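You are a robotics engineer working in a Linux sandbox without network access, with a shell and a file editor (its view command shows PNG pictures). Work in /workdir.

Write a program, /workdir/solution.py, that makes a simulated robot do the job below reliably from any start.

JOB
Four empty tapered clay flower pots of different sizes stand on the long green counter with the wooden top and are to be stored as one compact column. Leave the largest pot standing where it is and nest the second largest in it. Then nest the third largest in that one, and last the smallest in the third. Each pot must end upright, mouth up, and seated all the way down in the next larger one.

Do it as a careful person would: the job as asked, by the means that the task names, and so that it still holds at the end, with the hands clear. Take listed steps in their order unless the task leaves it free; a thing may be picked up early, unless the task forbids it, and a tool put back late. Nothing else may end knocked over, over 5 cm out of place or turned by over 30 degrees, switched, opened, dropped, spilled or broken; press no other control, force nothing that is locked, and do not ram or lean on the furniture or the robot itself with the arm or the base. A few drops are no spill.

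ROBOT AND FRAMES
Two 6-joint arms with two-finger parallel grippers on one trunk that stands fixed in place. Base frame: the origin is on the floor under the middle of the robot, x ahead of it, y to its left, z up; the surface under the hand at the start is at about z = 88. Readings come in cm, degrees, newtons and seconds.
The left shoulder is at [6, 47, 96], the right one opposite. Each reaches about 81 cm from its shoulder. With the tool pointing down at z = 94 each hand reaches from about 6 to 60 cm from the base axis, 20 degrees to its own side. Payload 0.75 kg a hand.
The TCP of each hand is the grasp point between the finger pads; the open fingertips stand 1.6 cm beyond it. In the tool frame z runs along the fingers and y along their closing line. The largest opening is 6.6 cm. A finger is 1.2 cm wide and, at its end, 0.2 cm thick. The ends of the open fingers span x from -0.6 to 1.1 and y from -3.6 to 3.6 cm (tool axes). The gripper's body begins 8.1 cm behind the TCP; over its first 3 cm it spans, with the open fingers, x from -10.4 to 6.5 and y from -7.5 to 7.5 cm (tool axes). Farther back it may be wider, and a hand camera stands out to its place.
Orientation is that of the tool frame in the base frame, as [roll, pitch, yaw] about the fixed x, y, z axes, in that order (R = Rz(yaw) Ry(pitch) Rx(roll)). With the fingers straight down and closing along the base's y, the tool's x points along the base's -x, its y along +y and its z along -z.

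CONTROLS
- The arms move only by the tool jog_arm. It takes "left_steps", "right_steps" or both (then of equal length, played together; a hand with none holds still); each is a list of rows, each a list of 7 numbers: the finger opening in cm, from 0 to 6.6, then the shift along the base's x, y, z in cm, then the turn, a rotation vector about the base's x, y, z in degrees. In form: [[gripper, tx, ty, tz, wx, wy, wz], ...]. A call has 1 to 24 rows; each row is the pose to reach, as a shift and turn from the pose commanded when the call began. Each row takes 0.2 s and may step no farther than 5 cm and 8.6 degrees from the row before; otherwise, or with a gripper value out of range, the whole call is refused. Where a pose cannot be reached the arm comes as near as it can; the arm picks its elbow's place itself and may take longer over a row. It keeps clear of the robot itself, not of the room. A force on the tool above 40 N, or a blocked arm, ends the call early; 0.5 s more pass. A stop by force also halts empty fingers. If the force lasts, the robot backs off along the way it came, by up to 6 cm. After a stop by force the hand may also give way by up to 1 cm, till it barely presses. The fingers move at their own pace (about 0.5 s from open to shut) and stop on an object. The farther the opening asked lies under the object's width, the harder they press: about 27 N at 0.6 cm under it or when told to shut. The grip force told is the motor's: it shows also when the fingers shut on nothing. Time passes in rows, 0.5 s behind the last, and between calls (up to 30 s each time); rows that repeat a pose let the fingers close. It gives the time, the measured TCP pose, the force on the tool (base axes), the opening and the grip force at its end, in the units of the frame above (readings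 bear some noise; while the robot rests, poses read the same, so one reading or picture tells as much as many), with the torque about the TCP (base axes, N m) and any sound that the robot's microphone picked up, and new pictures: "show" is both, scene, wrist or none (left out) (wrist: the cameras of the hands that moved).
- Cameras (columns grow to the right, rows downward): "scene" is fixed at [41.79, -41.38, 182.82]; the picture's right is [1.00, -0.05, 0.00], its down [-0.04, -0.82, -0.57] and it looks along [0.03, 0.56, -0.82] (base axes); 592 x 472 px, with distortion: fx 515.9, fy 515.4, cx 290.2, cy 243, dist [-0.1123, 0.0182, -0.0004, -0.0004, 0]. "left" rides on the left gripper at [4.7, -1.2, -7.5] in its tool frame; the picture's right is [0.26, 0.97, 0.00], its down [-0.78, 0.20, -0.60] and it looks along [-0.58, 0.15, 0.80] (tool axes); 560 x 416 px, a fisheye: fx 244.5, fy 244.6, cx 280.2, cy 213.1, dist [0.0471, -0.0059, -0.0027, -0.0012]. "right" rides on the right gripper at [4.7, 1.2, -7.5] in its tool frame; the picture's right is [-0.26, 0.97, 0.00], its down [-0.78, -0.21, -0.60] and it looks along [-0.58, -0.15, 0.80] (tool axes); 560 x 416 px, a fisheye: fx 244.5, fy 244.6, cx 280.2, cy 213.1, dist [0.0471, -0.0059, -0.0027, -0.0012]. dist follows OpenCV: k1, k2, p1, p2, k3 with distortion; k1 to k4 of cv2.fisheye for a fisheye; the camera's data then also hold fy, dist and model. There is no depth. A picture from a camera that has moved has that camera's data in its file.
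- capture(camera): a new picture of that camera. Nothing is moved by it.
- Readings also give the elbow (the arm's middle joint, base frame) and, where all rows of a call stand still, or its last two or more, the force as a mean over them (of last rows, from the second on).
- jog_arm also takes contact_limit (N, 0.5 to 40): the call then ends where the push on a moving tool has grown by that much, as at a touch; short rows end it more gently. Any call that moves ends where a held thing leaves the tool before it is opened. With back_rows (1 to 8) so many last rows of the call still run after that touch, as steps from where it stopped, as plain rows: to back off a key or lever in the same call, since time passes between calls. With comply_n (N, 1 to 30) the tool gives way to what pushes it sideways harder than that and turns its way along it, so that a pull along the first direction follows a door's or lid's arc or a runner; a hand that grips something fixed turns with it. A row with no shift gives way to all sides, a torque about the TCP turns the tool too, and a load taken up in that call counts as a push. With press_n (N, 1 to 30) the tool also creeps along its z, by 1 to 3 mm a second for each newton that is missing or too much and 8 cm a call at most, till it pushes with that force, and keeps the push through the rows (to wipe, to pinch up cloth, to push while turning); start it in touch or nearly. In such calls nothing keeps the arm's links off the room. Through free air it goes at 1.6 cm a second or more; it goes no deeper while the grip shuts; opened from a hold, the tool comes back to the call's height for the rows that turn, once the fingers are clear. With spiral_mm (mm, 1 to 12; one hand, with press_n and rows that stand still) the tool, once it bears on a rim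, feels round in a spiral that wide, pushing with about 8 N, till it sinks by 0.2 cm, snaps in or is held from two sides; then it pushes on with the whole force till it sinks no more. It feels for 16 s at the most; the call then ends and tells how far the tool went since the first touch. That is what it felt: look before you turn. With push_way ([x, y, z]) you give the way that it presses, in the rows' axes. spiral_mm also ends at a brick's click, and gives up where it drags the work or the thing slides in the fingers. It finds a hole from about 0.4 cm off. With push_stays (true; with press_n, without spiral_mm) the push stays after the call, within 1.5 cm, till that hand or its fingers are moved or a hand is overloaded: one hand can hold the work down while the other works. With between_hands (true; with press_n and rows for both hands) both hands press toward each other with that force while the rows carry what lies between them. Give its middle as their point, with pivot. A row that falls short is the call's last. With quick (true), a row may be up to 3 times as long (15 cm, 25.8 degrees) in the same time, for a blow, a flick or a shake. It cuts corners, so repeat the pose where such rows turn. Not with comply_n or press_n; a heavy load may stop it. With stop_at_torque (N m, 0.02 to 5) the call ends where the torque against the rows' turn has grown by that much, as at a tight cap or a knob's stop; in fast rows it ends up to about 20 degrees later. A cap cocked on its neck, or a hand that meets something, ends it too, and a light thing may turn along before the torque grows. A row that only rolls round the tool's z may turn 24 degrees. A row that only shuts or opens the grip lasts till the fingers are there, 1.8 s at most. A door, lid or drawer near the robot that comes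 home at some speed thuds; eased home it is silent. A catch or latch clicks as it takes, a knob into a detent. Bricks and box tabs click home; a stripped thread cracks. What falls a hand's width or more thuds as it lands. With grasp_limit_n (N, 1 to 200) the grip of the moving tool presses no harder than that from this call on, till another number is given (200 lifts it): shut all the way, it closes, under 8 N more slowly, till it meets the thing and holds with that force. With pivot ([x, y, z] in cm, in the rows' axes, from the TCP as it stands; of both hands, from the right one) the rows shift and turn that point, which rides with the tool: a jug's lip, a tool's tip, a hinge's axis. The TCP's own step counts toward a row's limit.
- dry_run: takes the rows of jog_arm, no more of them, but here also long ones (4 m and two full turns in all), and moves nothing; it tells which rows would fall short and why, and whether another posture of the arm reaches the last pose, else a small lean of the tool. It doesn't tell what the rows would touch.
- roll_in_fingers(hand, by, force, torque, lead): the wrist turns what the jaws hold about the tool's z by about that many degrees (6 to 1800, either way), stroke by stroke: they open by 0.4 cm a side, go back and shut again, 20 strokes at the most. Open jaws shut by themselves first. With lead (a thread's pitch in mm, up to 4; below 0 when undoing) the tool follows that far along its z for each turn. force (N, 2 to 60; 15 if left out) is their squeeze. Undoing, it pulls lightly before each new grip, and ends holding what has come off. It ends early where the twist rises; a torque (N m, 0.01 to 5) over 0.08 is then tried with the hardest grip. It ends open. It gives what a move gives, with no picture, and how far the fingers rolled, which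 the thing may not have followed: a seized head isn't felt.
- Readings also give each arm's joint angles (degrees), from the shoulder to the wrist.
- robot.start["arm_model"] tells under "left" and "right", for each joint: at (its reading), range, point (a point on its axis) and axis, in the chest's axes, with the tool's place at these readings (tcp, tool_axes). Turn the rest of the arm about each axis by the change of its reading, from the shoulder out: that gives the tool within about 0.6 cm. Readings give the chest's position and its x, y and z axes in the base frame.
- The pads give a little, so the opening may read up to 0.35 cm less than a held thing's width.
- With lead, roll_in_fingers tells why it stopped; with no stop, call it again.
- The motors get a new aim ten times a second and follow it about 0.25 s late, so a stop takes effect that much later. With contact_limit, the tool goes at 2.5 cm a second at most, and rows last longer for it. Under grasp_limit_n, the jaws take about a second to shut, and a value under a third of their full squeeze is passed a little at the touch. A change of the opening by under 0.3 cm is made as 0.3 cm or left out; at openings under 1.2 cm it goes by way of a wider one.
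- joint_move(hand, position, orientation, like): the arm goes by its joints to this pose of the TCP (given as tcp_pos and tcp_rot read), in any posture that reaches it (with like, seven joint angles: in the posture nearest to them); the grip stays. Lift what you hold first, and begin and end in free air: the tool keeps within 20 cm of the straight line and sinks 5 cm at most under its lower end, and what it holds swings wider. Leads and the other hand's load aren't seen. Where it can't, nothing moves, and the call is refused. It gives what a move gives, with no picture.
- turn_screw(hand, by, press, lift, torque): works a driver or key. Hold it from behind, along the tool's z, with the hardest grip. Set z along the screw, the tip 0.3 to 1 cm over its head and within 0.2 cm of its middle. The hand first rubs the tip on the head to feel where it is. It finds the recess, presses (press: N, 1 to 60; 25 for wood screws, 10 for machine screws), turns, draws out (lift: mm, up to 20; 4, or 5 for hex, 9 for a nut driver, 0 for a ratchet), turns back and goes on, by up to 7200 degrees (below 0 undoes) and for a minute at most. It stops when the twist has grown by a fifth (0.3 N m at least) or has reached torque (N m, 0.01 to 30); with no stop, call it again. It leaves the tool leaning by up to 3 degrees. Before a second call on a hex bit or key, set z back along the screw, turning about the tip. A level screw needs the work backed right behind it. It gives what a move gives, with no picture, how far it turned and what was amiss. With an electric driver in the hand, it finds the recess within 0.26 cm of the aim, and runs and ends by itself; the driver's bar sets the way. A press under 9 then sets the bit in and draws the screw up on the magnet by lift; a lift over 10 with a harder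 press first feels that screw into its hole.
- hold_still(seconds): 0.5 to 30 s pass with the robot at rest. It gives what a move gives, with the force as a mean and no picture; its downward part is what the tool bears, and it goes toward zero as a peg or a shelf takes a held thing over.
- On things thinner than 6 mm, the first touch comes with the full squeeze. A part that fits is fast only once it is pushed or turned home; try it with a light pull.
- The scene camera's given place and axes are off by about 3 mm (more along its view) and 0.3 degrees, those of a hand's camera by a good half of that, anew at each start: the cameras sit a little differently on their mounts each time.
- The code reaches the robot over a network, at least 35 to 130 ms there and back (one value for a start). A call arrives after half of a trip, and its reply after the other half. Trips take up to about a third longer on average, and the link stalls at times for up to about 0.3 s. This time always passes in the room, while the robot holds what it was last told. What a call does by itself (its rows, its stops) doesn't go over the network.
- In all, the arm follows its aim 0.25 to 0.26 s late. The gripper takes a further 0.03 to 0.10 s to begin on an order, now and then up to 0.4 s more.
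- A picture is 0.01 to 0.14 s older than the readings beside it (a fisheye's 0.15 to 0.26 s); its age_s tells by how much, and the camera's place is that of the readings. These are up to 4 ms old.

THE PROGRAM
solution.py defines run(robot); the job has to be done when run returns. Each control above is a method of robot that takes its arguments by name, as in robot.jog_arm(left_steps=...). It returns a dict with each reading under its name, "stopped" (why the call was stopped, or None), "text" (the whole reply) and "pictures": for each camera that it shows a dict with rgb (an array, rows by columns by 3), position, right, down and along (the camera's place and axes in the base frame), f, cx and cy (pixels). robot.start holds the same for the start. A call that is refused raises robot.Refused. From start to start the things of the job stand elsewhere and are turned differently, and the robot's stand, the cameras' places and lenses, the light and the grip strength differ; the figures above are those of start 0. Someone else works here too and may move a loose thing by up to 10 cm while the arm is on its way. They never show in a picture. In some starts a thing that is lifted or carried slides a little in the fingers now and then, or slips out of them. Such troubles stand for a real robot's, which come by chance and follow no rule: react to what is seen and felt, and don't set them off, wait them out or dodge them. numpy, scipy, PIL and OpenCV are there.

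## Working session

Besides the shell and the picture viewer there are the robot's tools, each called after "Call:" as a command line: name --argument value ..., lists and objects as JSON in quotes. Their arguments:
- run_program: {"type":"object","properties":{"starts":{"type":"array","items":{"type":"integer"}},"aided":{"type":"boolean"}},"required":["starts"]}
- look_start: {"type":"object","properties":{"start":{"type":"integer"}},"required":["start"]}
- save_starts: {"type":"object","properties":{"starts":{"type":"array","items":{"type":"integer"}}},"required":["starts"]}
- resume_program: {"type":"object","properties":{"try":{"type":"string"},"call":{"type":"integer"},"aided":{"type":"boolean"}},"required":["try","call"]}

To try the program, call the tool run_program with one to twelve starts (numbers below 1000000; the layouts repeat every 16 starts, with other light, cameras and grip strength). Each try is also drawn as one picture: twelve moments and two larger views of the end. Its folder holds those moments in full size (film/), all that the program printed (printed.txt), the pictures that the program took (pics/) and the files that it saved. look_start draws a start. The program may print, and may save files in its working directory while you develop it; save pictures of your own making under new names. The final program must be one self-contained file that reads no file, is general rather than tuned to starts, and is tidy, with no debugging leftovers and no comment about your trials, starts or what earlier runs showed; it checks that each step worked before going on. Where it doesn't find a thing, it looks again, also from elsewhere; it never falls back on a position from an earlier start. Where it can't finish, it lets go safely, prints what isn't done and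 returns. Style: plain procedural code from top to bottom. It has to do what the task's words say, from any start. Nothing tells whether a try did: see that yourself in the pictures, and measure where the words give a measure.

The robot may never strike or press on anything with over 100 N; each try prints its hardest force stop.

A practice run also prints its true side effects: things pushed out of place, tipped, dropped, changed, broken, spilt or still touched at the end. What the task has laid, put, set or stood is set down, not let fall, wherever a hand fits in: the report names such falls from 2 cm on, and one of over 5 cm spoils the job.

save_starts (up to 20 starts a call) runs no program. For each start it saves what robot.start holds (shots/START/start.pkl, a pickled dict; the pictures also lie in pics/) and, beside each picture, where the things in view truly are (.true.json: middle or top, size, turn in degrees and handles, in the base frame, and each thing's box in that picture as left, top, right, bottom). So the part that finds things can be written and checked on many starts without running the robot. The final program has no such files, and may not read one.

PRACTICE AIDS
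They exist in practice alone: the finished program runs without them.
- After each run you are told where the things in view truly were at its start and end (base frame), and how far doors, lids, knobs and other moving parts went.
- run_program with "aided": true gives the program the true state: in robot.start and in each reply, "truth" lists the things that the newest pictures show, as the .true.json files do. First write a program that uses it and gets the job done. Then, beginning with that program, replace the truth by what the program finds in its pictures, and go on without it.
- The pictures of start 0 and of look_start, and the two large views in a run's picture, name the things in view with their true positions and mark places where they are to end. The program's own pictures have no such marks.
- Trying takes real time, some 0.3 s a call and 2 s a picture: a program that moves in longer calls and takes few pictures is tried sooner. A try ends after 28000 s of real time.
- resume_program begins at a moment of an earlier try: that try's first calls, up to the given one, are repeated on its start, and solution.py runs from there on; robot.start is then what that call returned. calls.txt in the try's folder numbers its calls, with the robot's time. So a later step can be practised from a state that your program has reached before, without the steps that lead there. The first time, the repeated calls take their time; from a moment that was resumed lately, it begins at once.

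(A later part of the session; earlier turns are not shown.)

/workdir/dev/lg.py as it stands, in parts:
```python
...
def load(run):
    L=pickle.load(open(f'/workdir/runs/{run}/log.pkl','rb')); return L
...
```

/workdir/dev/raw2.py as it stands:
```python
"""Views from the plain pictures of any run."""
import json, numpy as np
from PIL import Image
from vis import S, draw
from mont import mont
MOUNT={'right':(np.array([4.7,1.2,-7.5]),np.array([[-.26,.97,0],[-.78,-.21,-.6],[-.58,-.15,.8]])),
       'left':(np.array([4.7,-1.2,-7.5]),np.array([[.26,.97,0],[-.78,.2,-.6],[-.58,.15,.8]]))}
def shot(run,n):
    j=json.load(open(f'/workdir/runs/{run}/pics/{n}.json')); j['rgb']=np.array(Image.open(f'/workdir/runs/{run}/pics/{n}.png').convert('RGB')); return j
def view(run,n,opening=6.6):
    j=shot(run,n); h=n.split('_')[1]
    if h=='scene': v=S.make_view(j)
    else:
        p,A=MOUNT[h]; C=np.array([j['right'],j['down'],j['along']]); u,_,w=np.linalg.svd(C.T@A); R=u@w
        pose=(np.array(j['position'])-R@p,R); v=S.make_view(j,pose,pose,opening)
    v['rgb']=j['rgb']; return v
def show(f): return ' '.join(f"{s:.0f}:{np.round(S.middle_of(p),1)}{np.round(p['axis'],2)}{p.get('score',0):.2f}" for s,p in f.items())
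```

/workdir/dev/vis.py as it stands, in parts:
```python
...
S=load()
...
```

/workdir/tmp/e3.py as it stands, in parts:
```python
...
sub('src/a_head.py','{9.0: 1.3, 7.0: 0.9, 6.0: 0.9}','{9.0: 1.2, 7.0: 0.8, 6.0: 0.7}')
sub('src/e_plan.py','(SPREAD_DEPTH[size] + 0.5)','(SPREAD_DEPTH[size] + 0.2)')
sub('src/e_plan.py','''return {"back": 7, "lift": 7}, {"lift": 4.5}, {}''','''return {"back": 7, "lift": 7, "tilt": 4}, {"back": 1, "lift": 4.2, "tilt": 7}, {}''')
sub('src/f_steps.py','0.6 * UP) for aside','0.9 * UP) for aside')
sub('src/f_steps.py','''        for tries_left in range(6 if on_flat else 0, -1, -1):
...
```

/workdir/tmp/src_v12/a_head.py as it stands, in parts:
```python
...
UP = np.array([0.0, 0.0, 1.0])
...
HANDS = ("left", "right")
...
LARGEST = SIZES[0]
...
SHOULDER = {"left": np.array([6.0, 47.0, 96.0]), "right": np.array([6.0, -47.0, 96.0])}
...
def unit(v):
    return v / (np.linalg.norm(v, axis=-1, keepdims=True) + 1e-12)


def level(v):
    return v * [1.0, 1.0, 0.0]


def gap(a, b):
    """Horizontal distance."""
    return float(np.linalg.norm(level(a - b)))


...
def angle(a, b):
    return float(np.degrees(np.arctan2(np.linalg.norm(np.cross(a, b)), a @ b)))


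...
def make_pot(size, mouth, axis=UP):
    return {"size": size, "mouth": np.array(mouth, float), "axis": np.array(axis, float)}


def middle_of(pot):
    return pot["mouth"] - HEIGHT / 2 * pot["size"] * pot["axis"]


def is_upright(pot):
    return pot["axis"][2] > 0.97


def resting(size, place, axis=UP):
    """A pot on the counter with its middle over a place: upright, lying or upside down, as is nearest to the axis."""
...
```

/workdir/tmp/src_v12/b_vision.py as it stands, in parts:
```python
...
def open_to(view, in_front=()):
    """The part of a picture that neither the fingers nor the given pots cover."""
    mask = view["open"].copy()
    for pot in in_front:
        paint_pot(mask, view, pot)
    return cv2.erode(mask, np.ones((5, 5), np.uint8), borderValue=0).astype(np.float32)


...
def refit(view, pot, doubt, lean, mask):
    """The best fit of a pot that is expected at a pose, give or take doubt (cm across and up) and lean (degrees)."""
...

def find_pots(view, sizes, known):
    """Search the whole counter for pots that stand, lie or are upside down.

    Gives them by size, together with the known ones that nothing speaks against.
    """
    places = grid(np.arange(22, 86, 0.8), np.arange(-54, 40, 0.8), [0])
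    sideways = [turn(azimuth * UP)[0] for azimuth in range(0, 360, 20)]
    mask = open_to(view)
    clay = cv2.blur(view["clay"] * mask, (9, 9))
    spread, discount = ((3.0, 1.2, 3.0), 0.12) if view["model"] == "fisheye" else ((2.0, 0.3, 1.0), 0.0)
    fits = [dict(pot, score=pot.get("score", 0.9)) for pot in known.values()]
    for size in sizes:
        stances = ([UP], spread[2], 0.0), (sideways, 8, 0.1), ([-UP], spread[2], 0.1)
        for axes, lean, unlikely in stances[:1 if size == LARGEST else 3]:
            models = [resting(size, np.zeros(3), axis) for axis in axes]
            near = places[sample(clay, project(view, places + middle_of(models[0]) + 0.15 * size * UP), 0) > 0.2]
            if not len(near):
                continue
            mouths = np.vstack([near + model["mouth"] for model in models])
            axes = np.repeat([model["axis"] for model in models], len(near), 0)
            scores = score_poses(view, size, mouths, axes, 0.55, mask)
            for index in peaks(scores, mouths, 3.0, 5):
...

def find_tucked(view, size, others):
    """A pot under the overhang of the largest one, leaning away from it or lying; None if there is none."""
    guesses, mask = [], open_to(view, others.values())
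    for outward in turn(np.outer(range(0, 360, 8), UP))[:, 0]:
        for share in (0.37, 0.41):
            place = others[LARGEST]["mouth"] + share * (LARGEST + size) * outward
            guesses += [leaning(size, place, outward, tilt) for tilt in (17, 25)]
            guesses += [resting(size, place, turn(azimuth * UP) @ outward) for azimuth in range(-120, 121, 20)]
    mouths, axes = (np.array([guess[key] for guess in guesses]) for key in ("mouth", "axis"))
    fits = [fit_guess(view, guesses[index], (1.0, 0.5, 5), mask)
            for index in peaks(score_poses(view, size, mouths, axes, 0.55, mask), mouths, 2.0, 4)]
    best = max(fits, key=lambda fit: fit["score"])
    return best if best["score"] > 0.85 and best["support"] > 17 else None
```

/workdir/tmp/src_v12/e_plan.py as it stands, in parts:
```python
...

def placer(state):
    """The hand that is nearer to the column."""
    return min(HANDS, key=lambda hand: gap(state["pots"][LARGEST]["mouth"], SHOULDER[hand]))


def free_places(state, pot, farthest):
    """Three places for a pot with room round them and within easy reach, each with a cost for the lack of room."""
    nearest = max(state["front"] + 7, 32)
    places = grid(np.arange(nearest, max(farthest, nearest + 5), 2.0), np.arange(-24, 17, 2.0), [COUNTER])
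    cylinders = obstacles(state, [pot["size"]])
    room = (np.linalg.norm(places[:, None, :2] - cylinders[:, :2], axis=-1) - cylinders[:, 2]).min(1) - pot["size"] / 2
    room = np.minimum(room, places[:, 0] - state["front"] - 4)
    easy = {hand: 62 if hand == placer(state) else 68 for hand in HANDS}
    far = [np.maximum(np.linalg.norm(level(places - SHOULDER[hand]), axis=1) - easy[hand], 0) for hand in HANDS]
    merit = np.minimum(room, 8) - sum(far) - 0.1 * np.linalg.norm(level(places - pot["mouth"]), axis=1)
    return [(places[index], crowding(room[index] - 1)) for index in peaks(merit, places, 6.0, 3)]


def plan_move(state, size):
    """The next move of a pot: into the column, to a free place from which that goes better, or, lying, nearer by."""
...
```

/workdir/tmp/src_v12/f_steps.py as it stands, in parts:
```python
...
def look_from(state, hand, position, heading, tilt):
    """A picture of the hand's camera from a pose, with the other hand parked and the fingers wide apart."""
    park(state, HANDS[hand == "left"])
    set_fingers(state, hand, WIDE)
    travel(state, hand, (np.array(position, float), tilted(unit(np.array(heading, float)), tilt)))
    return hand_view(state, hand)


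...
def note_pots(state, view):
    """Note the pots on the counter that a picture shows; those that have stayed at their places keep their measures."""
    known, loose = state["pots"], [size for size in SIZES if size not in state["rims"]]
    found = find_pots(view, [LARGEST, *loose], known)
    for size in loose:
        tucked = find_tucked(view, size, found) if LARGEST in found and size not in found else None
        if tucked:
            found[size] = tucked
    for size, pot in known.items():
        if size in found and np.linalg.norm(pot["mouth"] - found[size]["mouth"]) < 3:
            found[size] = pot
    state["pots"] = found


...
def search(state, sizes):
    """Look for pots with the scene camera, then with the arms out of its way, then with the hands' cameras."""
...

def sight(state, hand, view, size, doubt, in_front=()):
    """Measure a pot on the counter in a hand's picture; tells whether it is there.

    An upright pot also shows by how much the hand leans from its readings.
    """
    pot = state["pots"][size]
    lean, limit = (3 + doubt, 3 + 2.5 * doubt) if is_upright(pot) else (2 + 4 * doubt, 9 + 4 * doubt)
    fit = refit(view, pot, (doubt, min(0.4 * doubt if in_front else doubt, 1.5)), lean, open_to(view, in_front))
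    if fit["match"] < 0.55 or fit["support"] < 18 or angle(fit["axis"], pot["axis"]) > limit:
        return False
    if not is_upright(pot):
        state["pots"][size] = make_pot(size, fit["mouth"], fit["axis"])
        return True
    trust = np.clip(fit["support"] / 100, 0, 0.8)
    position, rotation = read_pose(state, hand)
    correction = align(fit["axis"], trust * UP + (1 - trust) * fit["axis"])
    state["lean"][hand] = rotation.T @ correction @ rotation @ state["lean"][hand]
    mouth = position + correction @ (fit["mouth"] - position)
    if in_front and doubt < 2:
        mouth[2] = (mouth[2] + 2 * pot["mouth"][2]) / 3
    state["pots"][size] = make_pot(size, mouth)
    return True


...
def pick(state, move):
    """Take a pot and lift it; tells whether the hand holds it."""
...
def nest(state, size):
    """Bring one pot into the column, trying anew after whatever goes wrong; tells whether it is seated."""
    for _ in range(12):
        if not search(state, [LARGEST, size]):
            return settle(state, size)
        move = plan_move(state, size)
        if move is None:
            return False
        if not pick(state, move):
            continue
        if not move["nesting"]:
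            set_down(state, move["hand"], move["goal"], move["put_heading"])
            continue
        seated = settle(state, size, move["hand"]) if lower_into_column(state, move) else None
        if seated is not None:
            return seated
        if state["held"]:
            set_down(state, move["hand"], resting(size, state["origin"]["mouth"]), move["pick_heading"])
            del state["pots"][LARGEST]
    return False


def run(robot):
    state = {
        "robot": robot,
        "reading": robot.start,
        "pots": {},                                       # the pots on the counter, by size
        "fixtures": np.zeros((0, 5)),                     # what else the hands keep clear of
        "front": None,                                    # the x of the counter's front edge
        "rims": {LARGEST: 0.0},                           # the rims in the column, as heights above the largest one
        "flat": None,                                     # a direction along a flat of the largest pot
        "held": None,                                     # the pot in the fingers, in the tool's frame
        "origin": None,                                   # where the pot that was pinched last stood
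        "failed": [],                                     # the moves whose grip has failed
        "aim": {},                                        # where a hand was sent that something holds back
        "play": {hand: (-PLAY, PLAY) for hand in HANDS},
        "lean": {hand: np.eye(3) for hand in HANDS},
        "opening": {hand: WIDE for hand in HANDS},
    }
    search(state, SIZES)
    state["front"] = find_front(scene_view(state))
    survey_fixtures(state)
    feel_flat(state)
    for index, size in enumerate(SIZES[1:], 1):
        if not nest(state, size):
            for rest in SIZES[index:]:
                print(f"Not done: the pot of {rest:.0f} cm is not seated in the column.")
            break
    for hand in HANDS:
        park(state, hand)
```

```bash
cd /workdir; python - <<'E'
import re
def sub(f,a,b):
    s=open(f).read(); assert s.count(a)==1,(f,a,s.count(a)); open(f,'w').write(s.replace(a,b))
sub('src/b_vision.py','''def find_pots(view, sizes, known):
    """Search the whole counter for pots that stand, lie or are upside down.
''','''def find_pots(view, sizes, known, handled=()):
    """Search the whole counter for pots that stand, lie or are upside down; only handled ones are likely to have fallen.
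''')
sub('src/b_vision.py','''        stances = ([UP], spread[2], 0.0), (sideways, 8, 0.1), ([-UP], spread[2], 0.1)
''','''        fallen = 0.1 if size in handled else 0.25
        stances = ([UP], spread[2], 0.0), (sideways, 8, fallen), ([-UP], spread[2], fallen)
''')
sub('src/b_vision.py','''def find_tucked(view, size, others):''','''def is_mistaken(view, fit):
    """Whether the place of a poor fit clearly shows the pot in another stance."""
    other = find_pots(view, [fit["size"]], {}, [fit["size"]]).get(fit["size"]) if fit["match"] < 0.8 else None
    return (other is not None and other["score"] > 0.95 and gap(middle_of(other), middle_of(fit)) < 4
            and angle(other["axis"], fit["axis"]) > 50)


def find_tucked(view, size, others):''')
sub('src/f_steps.py','''    found = find_pots(view, [LARGEST, *loose], known)
''','''    found = find_pots(view, [LARGEST, *loose], known, state["handled"])
''')
sub('src/f_steps.py','''        state["pots"][size] = make_pot(size, fit["mouth"], fit["axis"])
        return True
''','''        state["pots"][size] = make_pot(size, fit["mouth"], fit["axis"])
        return not is_mistaken(view, fit)
''')
sub('src/f_steps.py','''def sight(state, hand, view, size, doubt, in_front=()):''','''def look_again(state, size):
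    """Forget a pot and look at its place with the nearer hand; tells whether it is found."""
    place = middle_of(state["pots"].pop(size))
    hand = nearer_hand(place)
    heading = unit(level(place - SHOULDER[hand]))
    position = SHOULDER[hand] + np.clip(gap(place, SHOULDER[hand]) - 10, 25, 50) * heading + 14 * UP
    note_pots(state, look_from(state, hand, position, heading, 30))
    return search(state, [LARGEST, size])


def sight(state, hand, view, size, doubt, in_front=()):''')
sub('src/f_steps.py','''        if move is None:
            return False
        if not pick(state, move):
''','''        if move is None and look_again(state, size):
            move = plan_move(state, size)
        state["handled"].add(size)
        if move is None:
            return False
        if not pick(state, move):
''')
sub('src/f_steps.py','''        "failed": [], ''','''        "handled": set(),                                 # the sizes of the pots that a hand has gone for
        "failed": [], ''')
sub('src/e_plan.py','''def placer(state):
    """The hand that is nearer to the column."""
    return min(HANDS, key=lambda hand: gap(state["pots"][LARGEST]["mouth"], SHOULDER[hand]))
''','''def nearer_hand(place):
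    return min(HANDS, key=lambda hand: gap(place, SHOULDER[hand]))
''')
sub('src/e_plan.py','''62 if hand == placer(state) else 68''','''62 if hand == nearer_hand(state["pots"][LARGEST]["mouth"]) else 68''')
E
grep -n "placer" src/*.py dev/x_*.py
```

```text
src/f_steps.py:350:        rise = look_into_column(state, hand or placer(state), size) if search(state, [LARGEST]) else None
```

```bash
cd /workdir; python - <<'E'
def sub(f,a,b):
    s=open(f).read(); assert s.count(a)==1,(f,a,s.count(a)); open(f,'w').write(s.replace(a,b))
sub('src/b_vision.py','''def find_pots(view, sizes, known, handled=()):
    """Search the whole counter for pots that stand, lie or are upside down; only handled ones are likely to have fallen.
''','''def find_pots(view, sizes, known, in_work=None):
    """Search the whole counter for pots that stand, lie or are upside down; only the one in work is apt to have fallen.
''')
sub('src/b_vision.py','size in handled else','size == in_work else')
sub('src/b_vision.py','{}, [fit["size"]]).get','{}, fit["size"]).get')
sub('src/f_steps.py','known, state["handled"])','known, state["in_work"])')
sub('src/f_steps.py','''        state["handled"].add(size)
''','')
sub('src/f_steps.py','''tells whether it is seated."""
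    for _ in range(12):''','''tells whether it is seated."""
    state["in_work"] = size
    for _ in range(12):''')
sub('src/f_steps.py','''        "handled": set(),                                 # the sizes of the pots that a hand has gone for
''','')
sub('src/f_steps.py','''        "held": None, ''','''        "in_work": None,                                  # the size of the pot whose turn it is
        "held": None, ''')
sub('src/e_plan.py','''def nearer_hand(place):
    return min(HANDS, key=lambda hand: gap(place, SHOULDER[hand]))
''','''def nearer_hand(place):
    return min(HANDS, key=lambda hand: gap(place, SHOULDER[hand]))


def placer(state):
    """The hand that is nearer to the column."""
    return nearer_hand(state["pots"][LARGEST]["mouth"])
''')
sub('src/e_plan.py','''62 if hand == nearer_hand(state["pots"][LARGEST]["mouth"]) else 68''','''62 if hand == placer(state) else 68''')
E
diff -r tmp/src_v12 src; awk 'length>120{print FILENAME": "FNR}' src/*.py
cat > dev/t_mist.py <<'E'
import sys,glob,os
from raw2 import *
import lg
part=int(sys.argv[1])
runs=sorted(os.path.basename(os.path.dirname(f)) for f in glob.glob('/workdir/runs/*/log.pkl'))
runs=[r for r in runs if int(r[:3])>=25][part::2]; n=0
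for r in runs:
    L=lg.load(r)
    for e in L:
        if e[0]!='fit' or not e[8].startswith('sight') or S.is_upright(e[2]) or not .55<=e[7]['match']<.8: continue
        v=lg.view(L,e[1]); D=e[2]['size']; n+=1
        T=[t.get('tilt') for t in v['truth'] or [] if t['name']=='clay pot' and 'centre' in t and round(t['size'][0])==D]
        m=S.is_mistaken(v,e[7]); wrong=T and abs(T[0]-S.angle(e[2]['axis'],S.UP))>40
        if m or wrong: print(r,e[1],e[8],D,T,round(S.angle(e[2]['axis'],S.UP)),f"{e[7]['match']:.2f}",m)
print('tested',n)
if part:
    for r in ('050_start127','050_start123','039_start81','044_start6'): print(r,show(S.find_pots(view(r,'001_scene'),S.SIZES,{})))
    pot=S.make_pot(7.0,[70.1,-21.2,91.5],S.unit(np.array([.54,-.81,.22])))
    v=view('050_start127','062_right'); fit=S.refit(v,pot,(3.5,1.5),16,S.open_to(v)); print(fit['match'],S.is_mistaken(v,fit))
E
cd dev; (OMP_NUM_THREADS=1 python t_mist.py 0 > ../tmp/m0.txt 2>&1 &); OMP_NUM_THREADS=1 python t_mist.py 1; sleep 5; cat ../tmp/m0.txt
```

```text
diff -r tmp/src_v12/b_vision.py src/b_vision.py
264,265c264,265
< def find_pots(view, sizes, known):
<     """Search the whole counter for pots that stand, lie or are upside down.
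---
> def find_pots(view, sizes, known, in_work=None):
>     """Search the whole counter for pots that stand, lie or are upside down; only the one in work is apt to have fallen.
276c276,277
<         stances = ([UP], spread[2], 0.0), (sideways, 8, 0.1), ([-UP], spread[2], 0.1)
---
>         fallen = 0.1 if size == in_work else 0.25
>         stances = ([UP], spread[2], 0.0), (sideways, 8, fallen), ([-UP], spread[2], fallen)
295a297,303
> 
> 
> def is_mistaken(view, fit):
>     """Whether the place of a poor fit clearly shows the pot in another stance."""
>     other = find_pots(view, [fit["size"]], {}, fit["size"]).get(fit["size"]) if fit["match"] < 0.8 else None
>     return (other is not None and other["score"] > 0.95 and gap(middle_of(other), middle_of(fit)) < 4
>             and angle(other["axis"], fit["axis"]) > 50)
diff -r tmp/src_v12/e_plan.py src/e_plan.py
220a221,224
> def nearer_hand(place):
>     return min(HANDS, key=lambda hand: gap(place, SHOULDER[hand]))
> 
> 
223c227
<     return min(HANDS, key=lambda hand: gap(state["pots"][LARGEST]["mouth"], SHOULDER[hand]))
---
>     return nearer_hand(state["pots"][LARGEST]["mouth"])
diff -r tmp/src_v12/f_steps.py src/f_steps.py
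37c37
<     found = find_pots(view, [LARGEST, *loose], known)
---
>     found = find_pots(view, [LARGEST, *loose], known, state["in_work"])
71a72,81
> def look_again(state, size):
>     """Forget a pot and look at its place with the nearer hand; tells whether it is found."""
>     place = middle_of(state["pots"].pop(size))
>     hand = nearer_hand(place)
>     heading = unit(level(place - SHOULDER[hand]))
>     position = SHOULDER[hand] + np.clip(gap(place, SHOULDER[hand]) - 10, 25, 50) * heading + 14 * UP
>     note_pots(state, look_from(state, hand, position, heading, 30))
>     return search(state, [LARGEST, size])
> 
> 
84c94
<         return True
---
>         return not is_mistaken(view, fit)
352a363
>     state["in_work"] = size
356a368,369
>         if move is None and look_again(state, size):
>             move = plan_move(state, size)
381a395
>         "in_work": None,                                  # the size of the pot whose turn it is
036_start48 220 sight<close_in<pinch 7.0 [180] 77 0.65 True
036_start48 227 sight<close_in<pinch 7.0 [180] 75 0.61 True
036_start48 234 sight<close_in<pinch 7.0 [180] 79 0.59 True
036_start48 275 sight<close_in<pinch 7.0 [180] 77 0.60 True
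tested 24
050_start127 6:[ 32.5 -18.7  90.7][0. 0. 1.]1.08 9:[32.4  6.2 92. ][0. 0. 1.]1.05 11:[ 45.4 -13.1  93. ][0. 0. 1.]0.94 7:[ 68.2 -18.3  91.2][0. 0. 1.]0.93
050_start123 11:[52.6  4.2 93. ][0. 0. 1.]1.10 9:[34.3  9.7 92. ][0. 0. 1.]1.07 7:[ 55.6 -18.7  91.2][0. 0. 1.]1.05 6:[35.8 -7.1 90.7][0. 0. 1.]0.90
039_start81 9:[29.8 -1.1 92. ][0. 0. 1.]0.92 6:[ 56.5 -28.   90.7][0. 0. 1.]0.90 11:[50.9 -6.5 93. ][0. 0. 1.]0.88
044_start6 7:[ 64.7 -34.2  91.2][0. 0. 1.]1.14 11:[59.5 -4.7 93. ][0. 0. 1.]1.03 9:[34.   1.2 92. ][0. 0. 1.]1.00 6:[ 49.6 -19.2  90.7][0. 0. 1.]0.92
0.6561571521603543 True
tested 25
```

```bash
cd /workdir; python - <<'E'
def sub(f,a,b):
    s=open(f).read(); assert s.count(a)==1,(f,a,s.count(a)); open(f,'w').write(s.replace(a,b))
sub('src/f_steps.py','''    """Forget a pot and look at its place with the nearer hand; tells whether it is found."""
    place = middle_of(state["pots"].pop(size))
''','''    """Look at a pot's place with the nearer hand and find the pot afresh; tells whether it is found."""
    place = middle_of(state["pots"][size])
''')
sub('src/f_steps.py','''    note_pots(state, look_from(state, hand, position, heading, 30))
''','''    view = look_from(state, hand, position, heading, 30)
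    del state["pots"][size]
    note_pots(state, view)
''')
E
cat > dev/x_stance.py <<'E'

_plan0=plan_move; _once=set()
def plan_move(state,size):
    if size not in _once:
        _once.add(size)
        if size==7.0:
            p=state['pots'][size]; state['pots'][size]=dict(resting(size,middle_of(p),np.array([.54,-.81,.2])),score=.94)
        else: return None
    return _plan0(state,size)
E
cat build.py; python build.py dev/x_stance.py dev/x_debug.py; python -c "import solution"
```

```text
import glob,sys
src=''.join(open(f).read() for f in sorted(glob.glob('/workdir/src/[a-y]_*.py')))
for extra in sys.argv[1:]: src+='\n\n'+open(extra).read()
compile(src,'solution.py','exec')
open('/workdir/solution.py','w').write(src); print(len(src.splitlines()),'lines')
1510 lines
```

Call:
run_program --starts '[127,6,123]' --aided true

```text
start 127: the program ran to its end; ended at 241 s after 142 calls; force stops 0; side effects: none; picture: runs/051_start127/film.png
truly, at the start (base frame, cm): clay pot middle [32.3, 6.8, 92.0], turned 70.0 degrees; clay pot top [45.5, -12.3, 88.5], turned -23.0 degrees; clay pot middle [68.2, -17.5, 91.1], turned -28.0 degrees; clay pot top [32.3, 6.8, 88.5], turned 70.0 degrees; clay pot middle [32.6, -18.0, 90.7], turned 6.0 degrees; clay pot top [68.2, -17.5, 88.5], turned -28.0 degrees; batter jug middle [36.9, 39.8, 93.0], turned 30.0 degrees; clay pot middle [45.5, -12.3, 92.9], turned -23.0 degrees; waffle iron lid middle [47.8, 67.0, 98.0], turned to -0.0 degrees (shut 0.0, open 105.0); waffle iron middle [49.5, 67.0, 92.7], turned -90.0 degrees; coffee mill crank middle [65.5, -33.8, 109.5], turned to 0.0 degrees (shut 0.0, open 360.0); cream jug middle [62.6, 32.6, 94.0], turned 10.0 degrees
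truly, at the end (base frame, cm): clay pot middle [45.8, -12.8, 92.9], turned 59.0 degrees; clay pot top [45.8, -12.7, 88.5], turned -31.0 degrees; clay pot middle [45.8, -12.8, 92.6], turned -31.0 degrees; clay pot top [45.8, -12.8, 89.4], turned 59.0 degrees; clay pot middle [45.8, -12.8, 94.0], turned 14.0 degrees; clay pot top [45.8, -12.8, 89.9], turned -31.0 degrees; batter jug middle [36.9, 39.8, 93.0], turned 30.0 degrees; waffle iron lid middle [47.8, 67.0, 98.0], turned to -0.0 degrees (shut 0.0, open 105.0); kettle lid middle [55.1, -68.5, 109.5], turned to -0.0 degrees (shut 0.0, open 82.0); kettle switch middle [45.3, -73.7, 91.8], turned to 0.0 degrees (shut 0.0, open 14.0); kettle middle [55.0, -71.3, 99.4], turned -90.0 degrees; slice of bread middle [32.4, -78.0, 88.7]; coffee mill crank middle [65.5, -33.8, 109.5], turned to 0.0 degrees (shut 0.0, open 360.0); kettle base middle [55.0, -68.2, 89.1], turned -90.0 degrees; cream jug middle [62.6, 32.6, 94.0], turned 10.0 degrees; clay pot middle [45.8, -12.7, 92.9], turned -31.0 degrees
truly, parts that move: waffle iron lid turns from 0 (shut) to 105 (open) degrees: -0 at the start, -0 to -0 on the way, -0 at the end; coffee mill crank turns from 0 (shut) to 360 (open) degrees: 0 at the start, 0 to 0 on the way, 0 at the end; Bougies drawer slides from 0 (shut) to 409 (open) mm: 0 at the start, 0 to 0 on the way, 0 at the end; Moules drawer slides from 0 (shut) to 409 (open) mm: 0 at the start, 0 to 0 on the way, 0 at the end; kettle lid turns from 0 (shut) to 82 (open) degrees: -0 at the start, -0 to -0 on the way, -0 at the end; Bouchons drawer slides from 0 (shut) to 409 (open) mm: 0 at the start, 0 to 0 on the way, 0 at the end; Serviettes drawer slides from 0 (shut) to 409 (open) mm: 0 at the start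, 0 to 0 on the way, 0 at the end; waffle iron switch turns from 0 (shut) to 48 (open) degrees: 0 at the start, 0 to 0 on the way, 0 at the end

start 6: the program ran to its end; ended at 286 s after 171 calls; force stops 0; side effects: none; picture: runs/051_start6/film.png
truly, at the start (base frame, cm): clay pot middle [33.6, 0.7, 92.0], turned 96.0 degrees; clay pot middle [64.3, -35.3, 91.1], turned -152.0 degrees; clay pot top [33.6, 0.7, 88.5], turned 96.0 degrees; clay pot middle [49.3, -19.8, 90.7], turned 27.0 degrees; clay pot top [64.3, -35.3, 88.5], turned -152.0 degrees; batter jug middle [41.9, 44.8, 93.0], turned 30.0 degrees; waffle iron lid middle [52.8, 72.0, 98.0], turned to -0.0 degrees (shut 0.0, open 105.0); coffee mill crank middle [70.5, -28.8, 109.5], turned to 0.0 degrees (shut 0.0, open 360.0); waffle iron middle [54.5, 72.0, 92.7], turned -90.0 degrees; clay pot middle [59.2, -5.1, 92.9], turned 173.0 degrees
truly, at the end (base frame, cm): clay pot middle [59.0, -4.8, 92.9], turned 85.0 degrees; clay pot top [59.0, -4.8, 88.5], turned 175.0 degrees; clay pot middle [59.0, -4.8, 92.6], turned -140.0 degrees; clay pot top [59.0, -4.8, 89.4], turned 85.0 degrees; clay pot middle [59.0, -4.8, 94.0], turned -5.0 degrees; clay pot top [59.0, -4.8, 89.9], turned -140.0 degrees; batter jug middle [41.9, 44.8, 93.0], turned 30.0 degrees; kettle lid middle [60.1, -63.5, 109.5], turned to -0.0 degrees (shut 0.0, open 82.0); slice of bread middle [37.4, -73.0, 88.7]; kettle switch middle [50.3, -68.7, 91.8], turned to 0.0 degrees (shut 0.0, open 14.0); kettle middle [60.0, -66.3, 99.4], turned -90.0 degrees; kettle base middle [60.0, -63.2, 89.1], turned -90.0 degrees
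truly, parts that move: waffle iron lid turns from 0 (shut) to 105 (open) degrees: -0 at the start, -0 to -0 on the way, -0 at the end; coffee mill crank turns from 0 (shut) to 360 (open) degrees: 0 at the start, 0 to 0 on the way, 0 at the end; Bougies drawer slides from 0 (shut) to 409 (open) mm: 0 at the start, 0 to 0 on the way, 0 at the end; kettle lid turns from 0 (shut) to 82 (open) degrees: -0 at the start, -0 to -0 on the way, -0 at the end; Moules drawer slides from 0 (shut) to 409 (open) mm: 0 at the start, 0 to 0 on the way, 0 at the end; Bouchons drawer slides from 0 (shut) to 409 (open) mm: 0 at the start, 0 to 0 on the way, 0 at the end; kettle switch turns from 0 (shut) to 14 (open) degrees: 0 at the start, 0 to 0 on the way, 0 at the end

start 123: the program ran to its end; ended at 267 s after 163 calls; force stops 0; side effects: none; picture: runs/051_start123/film.png
truly, at the start (base frame, cm): clay pot middle [34.3, 8.6, 92.0], turned 1.0 degrees; clay pot middle [55.6, -20.2, 91.1], turned 134.0 degrees; clay pot top [34.3, 8.6, 88.5], turned 1.0 degrees; clay pot middle [35.7, -8.3, 90.7], turned 39.0 degrees; clay pot top [55.6, -20.2, 88.5], turned 134.0 degrees; batter jug middle [41.9, 54.8, 93.0], turned 30.0 degrees; clay pot middle [52.9, 2.9, 92.9], turned 11.0 degrees; coffee mill crank middle [70.5, -18.8, 109.5], turned to 0.0 degrees (shut 0.0, open 360.0)
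truly, at the end (base frame, cm): clay pot middle [52.9, 2.3, 92.9], turned 4.0 degrees; clay pot top [52.9, 2.3, 88.5], turned 4.0 degrees; clay pot middle [52.9, 2.3, 92.6], turned -176.0 degrees; clay pot top [52.9, 2.3, 89.4], turned 4.0 degrees; clay pot middle [52.9, 2.3, 94.0], turned 49.0 degrees; clay pot top [52.8, 2.3, 89.9], turned -176.0 degrees; batter jug middle [41.9, 54.8, 93.0], turned 30.0 degrees; slice of bread middle [37.4, -63.0, 88.7]; kettle lid middle [60.1, -53.5, 109.5], turned to -0.0 degrees (shut 0.0, open 82.0); kettle switch middle [50.3, -58.7, 91.8], turned to 0.0 degrees (shut 0.0, open 14.0); kettle middle [60.0, -56.3, 99.4], turned -90.0 degrees; kettle base middle [60.0, -53.2, 89.1], turned -90.0 degrees; slice of bread middle [37.4, -78.0, 88.7]
truly, parts that move: coffee mill crank turns from 0 (shut) to 360 (open) degrees: 0 at the start, 0 to 0 on the way, 0 at the end; kettle lid turns from 0 (shut) to 82 (open) degrees: -0 at the start, -0 to -0 on the way, -0 at the end; kettle switch turns from 0 (shut) to 14 (open) degrees: 0 at the start, 0 to 0 on the way, 0 at the end; Bougies drawer slides from 0 (shut) to 409 (open) mm: 0 at the start, 0 to 0 on the way, 0 at the end; Bouchons drawer slides from 0 (shut) to 409 (open) mm: 0 at the start, 0 to 0 on the way, 0 at the end; Moules drawer slides from 0 (shut) to 409 (open) mm: 0 at the start, 0 to 0 on the way, 0 at the end; Serviettes drawer slides from 0 (shut) to 409 (open) mm: 0 at the start, 0 to 0 on the way, 0 at the end
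```

```bash
cd /workdir; python build.py; for r in 127 6 123; do echo == $r; grep -n "plan_move\|find_pots\|sight: False\|STOP\|failed\|look_again\|follow: False" runs/051_start$r/trace.txt | cut -c1-150; done
```

```text
1411 lines
== 127
2:#1 find_pots: 6:[32.5 -18.7]1.08 9:[32.4 6.2]1.05 11:[45.4 -13.1]0.94 7:[68.2 -18.3]0.93
25:#19 plan_move: none
26:#24 view 37 hand_view<look_from<look_again tcp [26.9 14.6 109.3] open 6.59  11:[45.7 -12.5 92.9]t0y-32 9:[32.3 6.8 92.0]t0y70 7:[68.2 -17.5 91.1]t0
27:#24 find_pots: 9:[32.4 6.8]1.25 6:[32.5 -18.7]1.08 7:[68.7 -18.5]1.05 11:[45.8 -13.1]1.05
28:#24 plan_move: 9.0 right t24 s-1 o3.0 c9 h36>36 nest True goal [45.7 -12.8 99.1]
41:#41 find_pots: 9:[32.4 6.4]inf 7:[67.9 -18.1]1.05 6:[32.5 -18.7]1.00 11:[45.7 -12.8]1.00
65:#59 plan_move: 7.0 right t100 s-0 o6.6 c65 h17>71 nest False goal [36.2 6.2 91.5]
68:#63 find_pots: 7:[67.6 -18.2]1.38
69:#63 sight: False
70:#63 find_pots: 7:[67.6 -18.2]1.38 6:[32.5 -18.7]1.08 11:[45.9 -12.9]0.90
74:#65 plan_move: 7.0 right t45 s1 o3.0 c17 h36>36 nest True goal [45.9 -12.9 97.5]
85:#78 find_pots: 7:[68.6 -18.5]inf 6:[32.5 -18.7]1.05 11:[45.9 -12.9]1.00
109:#95 plan_move: none
110:#99 view 177 hand_view<look_from<look_again tcp [25.8 -25.8 109.6] open 6.59  11:[45.8 -12.7 92.9]t0y-31 9:[45.8 -12.8 92.9]t0y59 7:[45.8 -12.8 92
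111:#99 find_pots: 6:[32.9 -17.4]1.10 11:[46.1 -12.3]1.05
112:#99 plan_move: 6.0 right t21 s-1 o3.0 c7 h42>36 nest True goal [45.8 -13.0 96.4]
135:#123 find_pots: 6:[32.7 -18.4]inf 11:[45.8 -13.0]1.00
143:#127 sight: False
== 6
2:#1 find_pots: 7:[64.7 -34.2]1.14 11:[59.5 -4.7]1.03 9:[34.0 1.2]1.00 6:[49.6 -19.2]0.92
38:#42 plan_move: none
39:#48 view 81 hand_view<look_from<look_again tcp [28.8 9.7 110.3] open 6.61  11:[59.0 -4.9 92.9]t0y174 9:[33.6 0.7 92.0]t0y96 7:[64.3 -35.3 91.1]t0y-
40:#48 find_pots: 9:[34.3 0.8]1.23 7:[64.7 -34.2]1.14 6:[49.9 -19.9]1.06 11:[59.3 -4.0]0.90
41:#48 plan_move: 9.0 right t48 s1 o3.0 c18 h66>64 nest True goal [59.3 -4.0 98.3]
68:#85 find_pots: 9:[33.8 1.8]inf 7:[64.7 -34.3]1.26 6:[49.6 -19.2]1.00 11:[59.3 -4.0]1.00
92:#103 plan_move: 7.0 right t100 s-0 o6.6 c16 h0>-46 nest False goal [39.5 -17.1 91.5]
95:#108 find_pots: 7:[64.9 -35.9]1.19
96:#108 sight: False
97:#108 find_pots: 7:[64.9 -35.9]1.19 6:[49.6 -19.2]0.92 11:[59.4 -4.2]0.90
101:#109 plan_move: 7.0 right t45 s-1 o3.0 c17 h6>19 nest True goal [59.4 -4.2 97.1]
112:#119 find_pots: 7:[64.8 -34.9]inf 11:[59.1 -4.3]1.06 6:[49.6 -19.2]1.00
120:#124 sight: False
137:#136 plan_move: none
138:#140 view 249 hand_view<look_from<look_again tcp [41.1 -24.7 109.5] open 6.59  11:[58.9 -4.8 92.9]t0y173 9:[58.9 -4.8 92.9]t0y83 7:[58.9 -4.8 92.6
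139:#140 find_pots: 6:[50.0 -19.3]1.16 11:[59.3 -4.0]0.99
140:#140 plan_move: 6.0 right t45 s-1 o3.0 c17 h30>19 nest True goal [59.2 -4.4 95.8]
151:#150 find_pots: 6:[49.7 -19.2]inf 11:[59.2 -4.4]1.00
159:#154 sight: False
== 123
2:#1 find_pots: 11:[52.6 4.2]1.10 9:[34.3 9.7]1.07 7:[55.6 -18.7]1.05 6:[35.8 -7.1]0.90
25:#24 plan_move: none
26:#28 view 43 hand_view<look_from<look_again tcp [28.3 17.7 109.4] open 6.6  11:[52.9 2.3 92.9]t0y3 9:[34.3 8.6 92.0]t0y1 7:[55.6 -20.2 91.1]t0y134 6
27:#28 find_pots: 9:[33.3 7.2]1.22 7:[53.7 -23.4]1.14 11:[52.0 -0.2]1.05 6:[35.8 -7.1]0.90
28:#28 plan_move: 9.0 left t39 s-1 o3.0 c15 h-60>-66 nest True goal [53.1 1.7 99.4]
41:#43 find_pots: 9:[34.2 7.9]inf 11:[52.7 3.5]1.03 7:[55.5 -18.7]1.02 6:[35.8 -7.1]1.00
66:#59 plan_move: 7.0 right t54- s-1 o3.0 c15 h-163>-150 nest False goal [39.9 8.0 94.3]
69:#67 find_pots: 7:[55.6 -20.1]1.15
70:#67 sight: False
71:#67 find_pots: 7:[55.6 -20.1]1.15 11:[52.7 1.6]0.90 6:[35.8 -7.1]0.90
75:#68 plan_move: 7.0 right t45 s1 o3.0 c17 h30>69 nest True goal [52.7 1.6 98.3]
102:#99 find_pots: 7:[54.8 -18.5]inf 11:[52.7 1.6]1.00 6:[35.8 -7.1]1.00
126:#116 plan_move: none
127:#120 view 212 hand_view<look_from<look_again tcp [29.6 -15.1 109.3] open 6.58  11:[52.9 2.3 92.9]t0y4 9:[52.9 2.3 92.9]t0y4 7:[52.9 2.3 92.6]t0y-1
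128:#120 find_pots: 6:[36.5 -7.2]1.07 11:[54.2 2.7]0.99
129:#120 plan_move: 6.0 left t33 s-1 o3.0 c13 h-66>-66 nest True goal [52.5 3.4 96.6]
145:#139 find_pots: 6:[35.6 -9.0]inf 11:[52.6 3.5]1.15
153:#144 sight: False
```

```bash
cd /workdir; python build.py; cp solution.py tmp/final_v13.py; cp -r src tmp/src_v13; grep -c "_TXT\|_plan0" solution.py; python -m pyflakes solution.py 2>/dev/null; python -c "import solution"
```

```text
1411 lines
0
```

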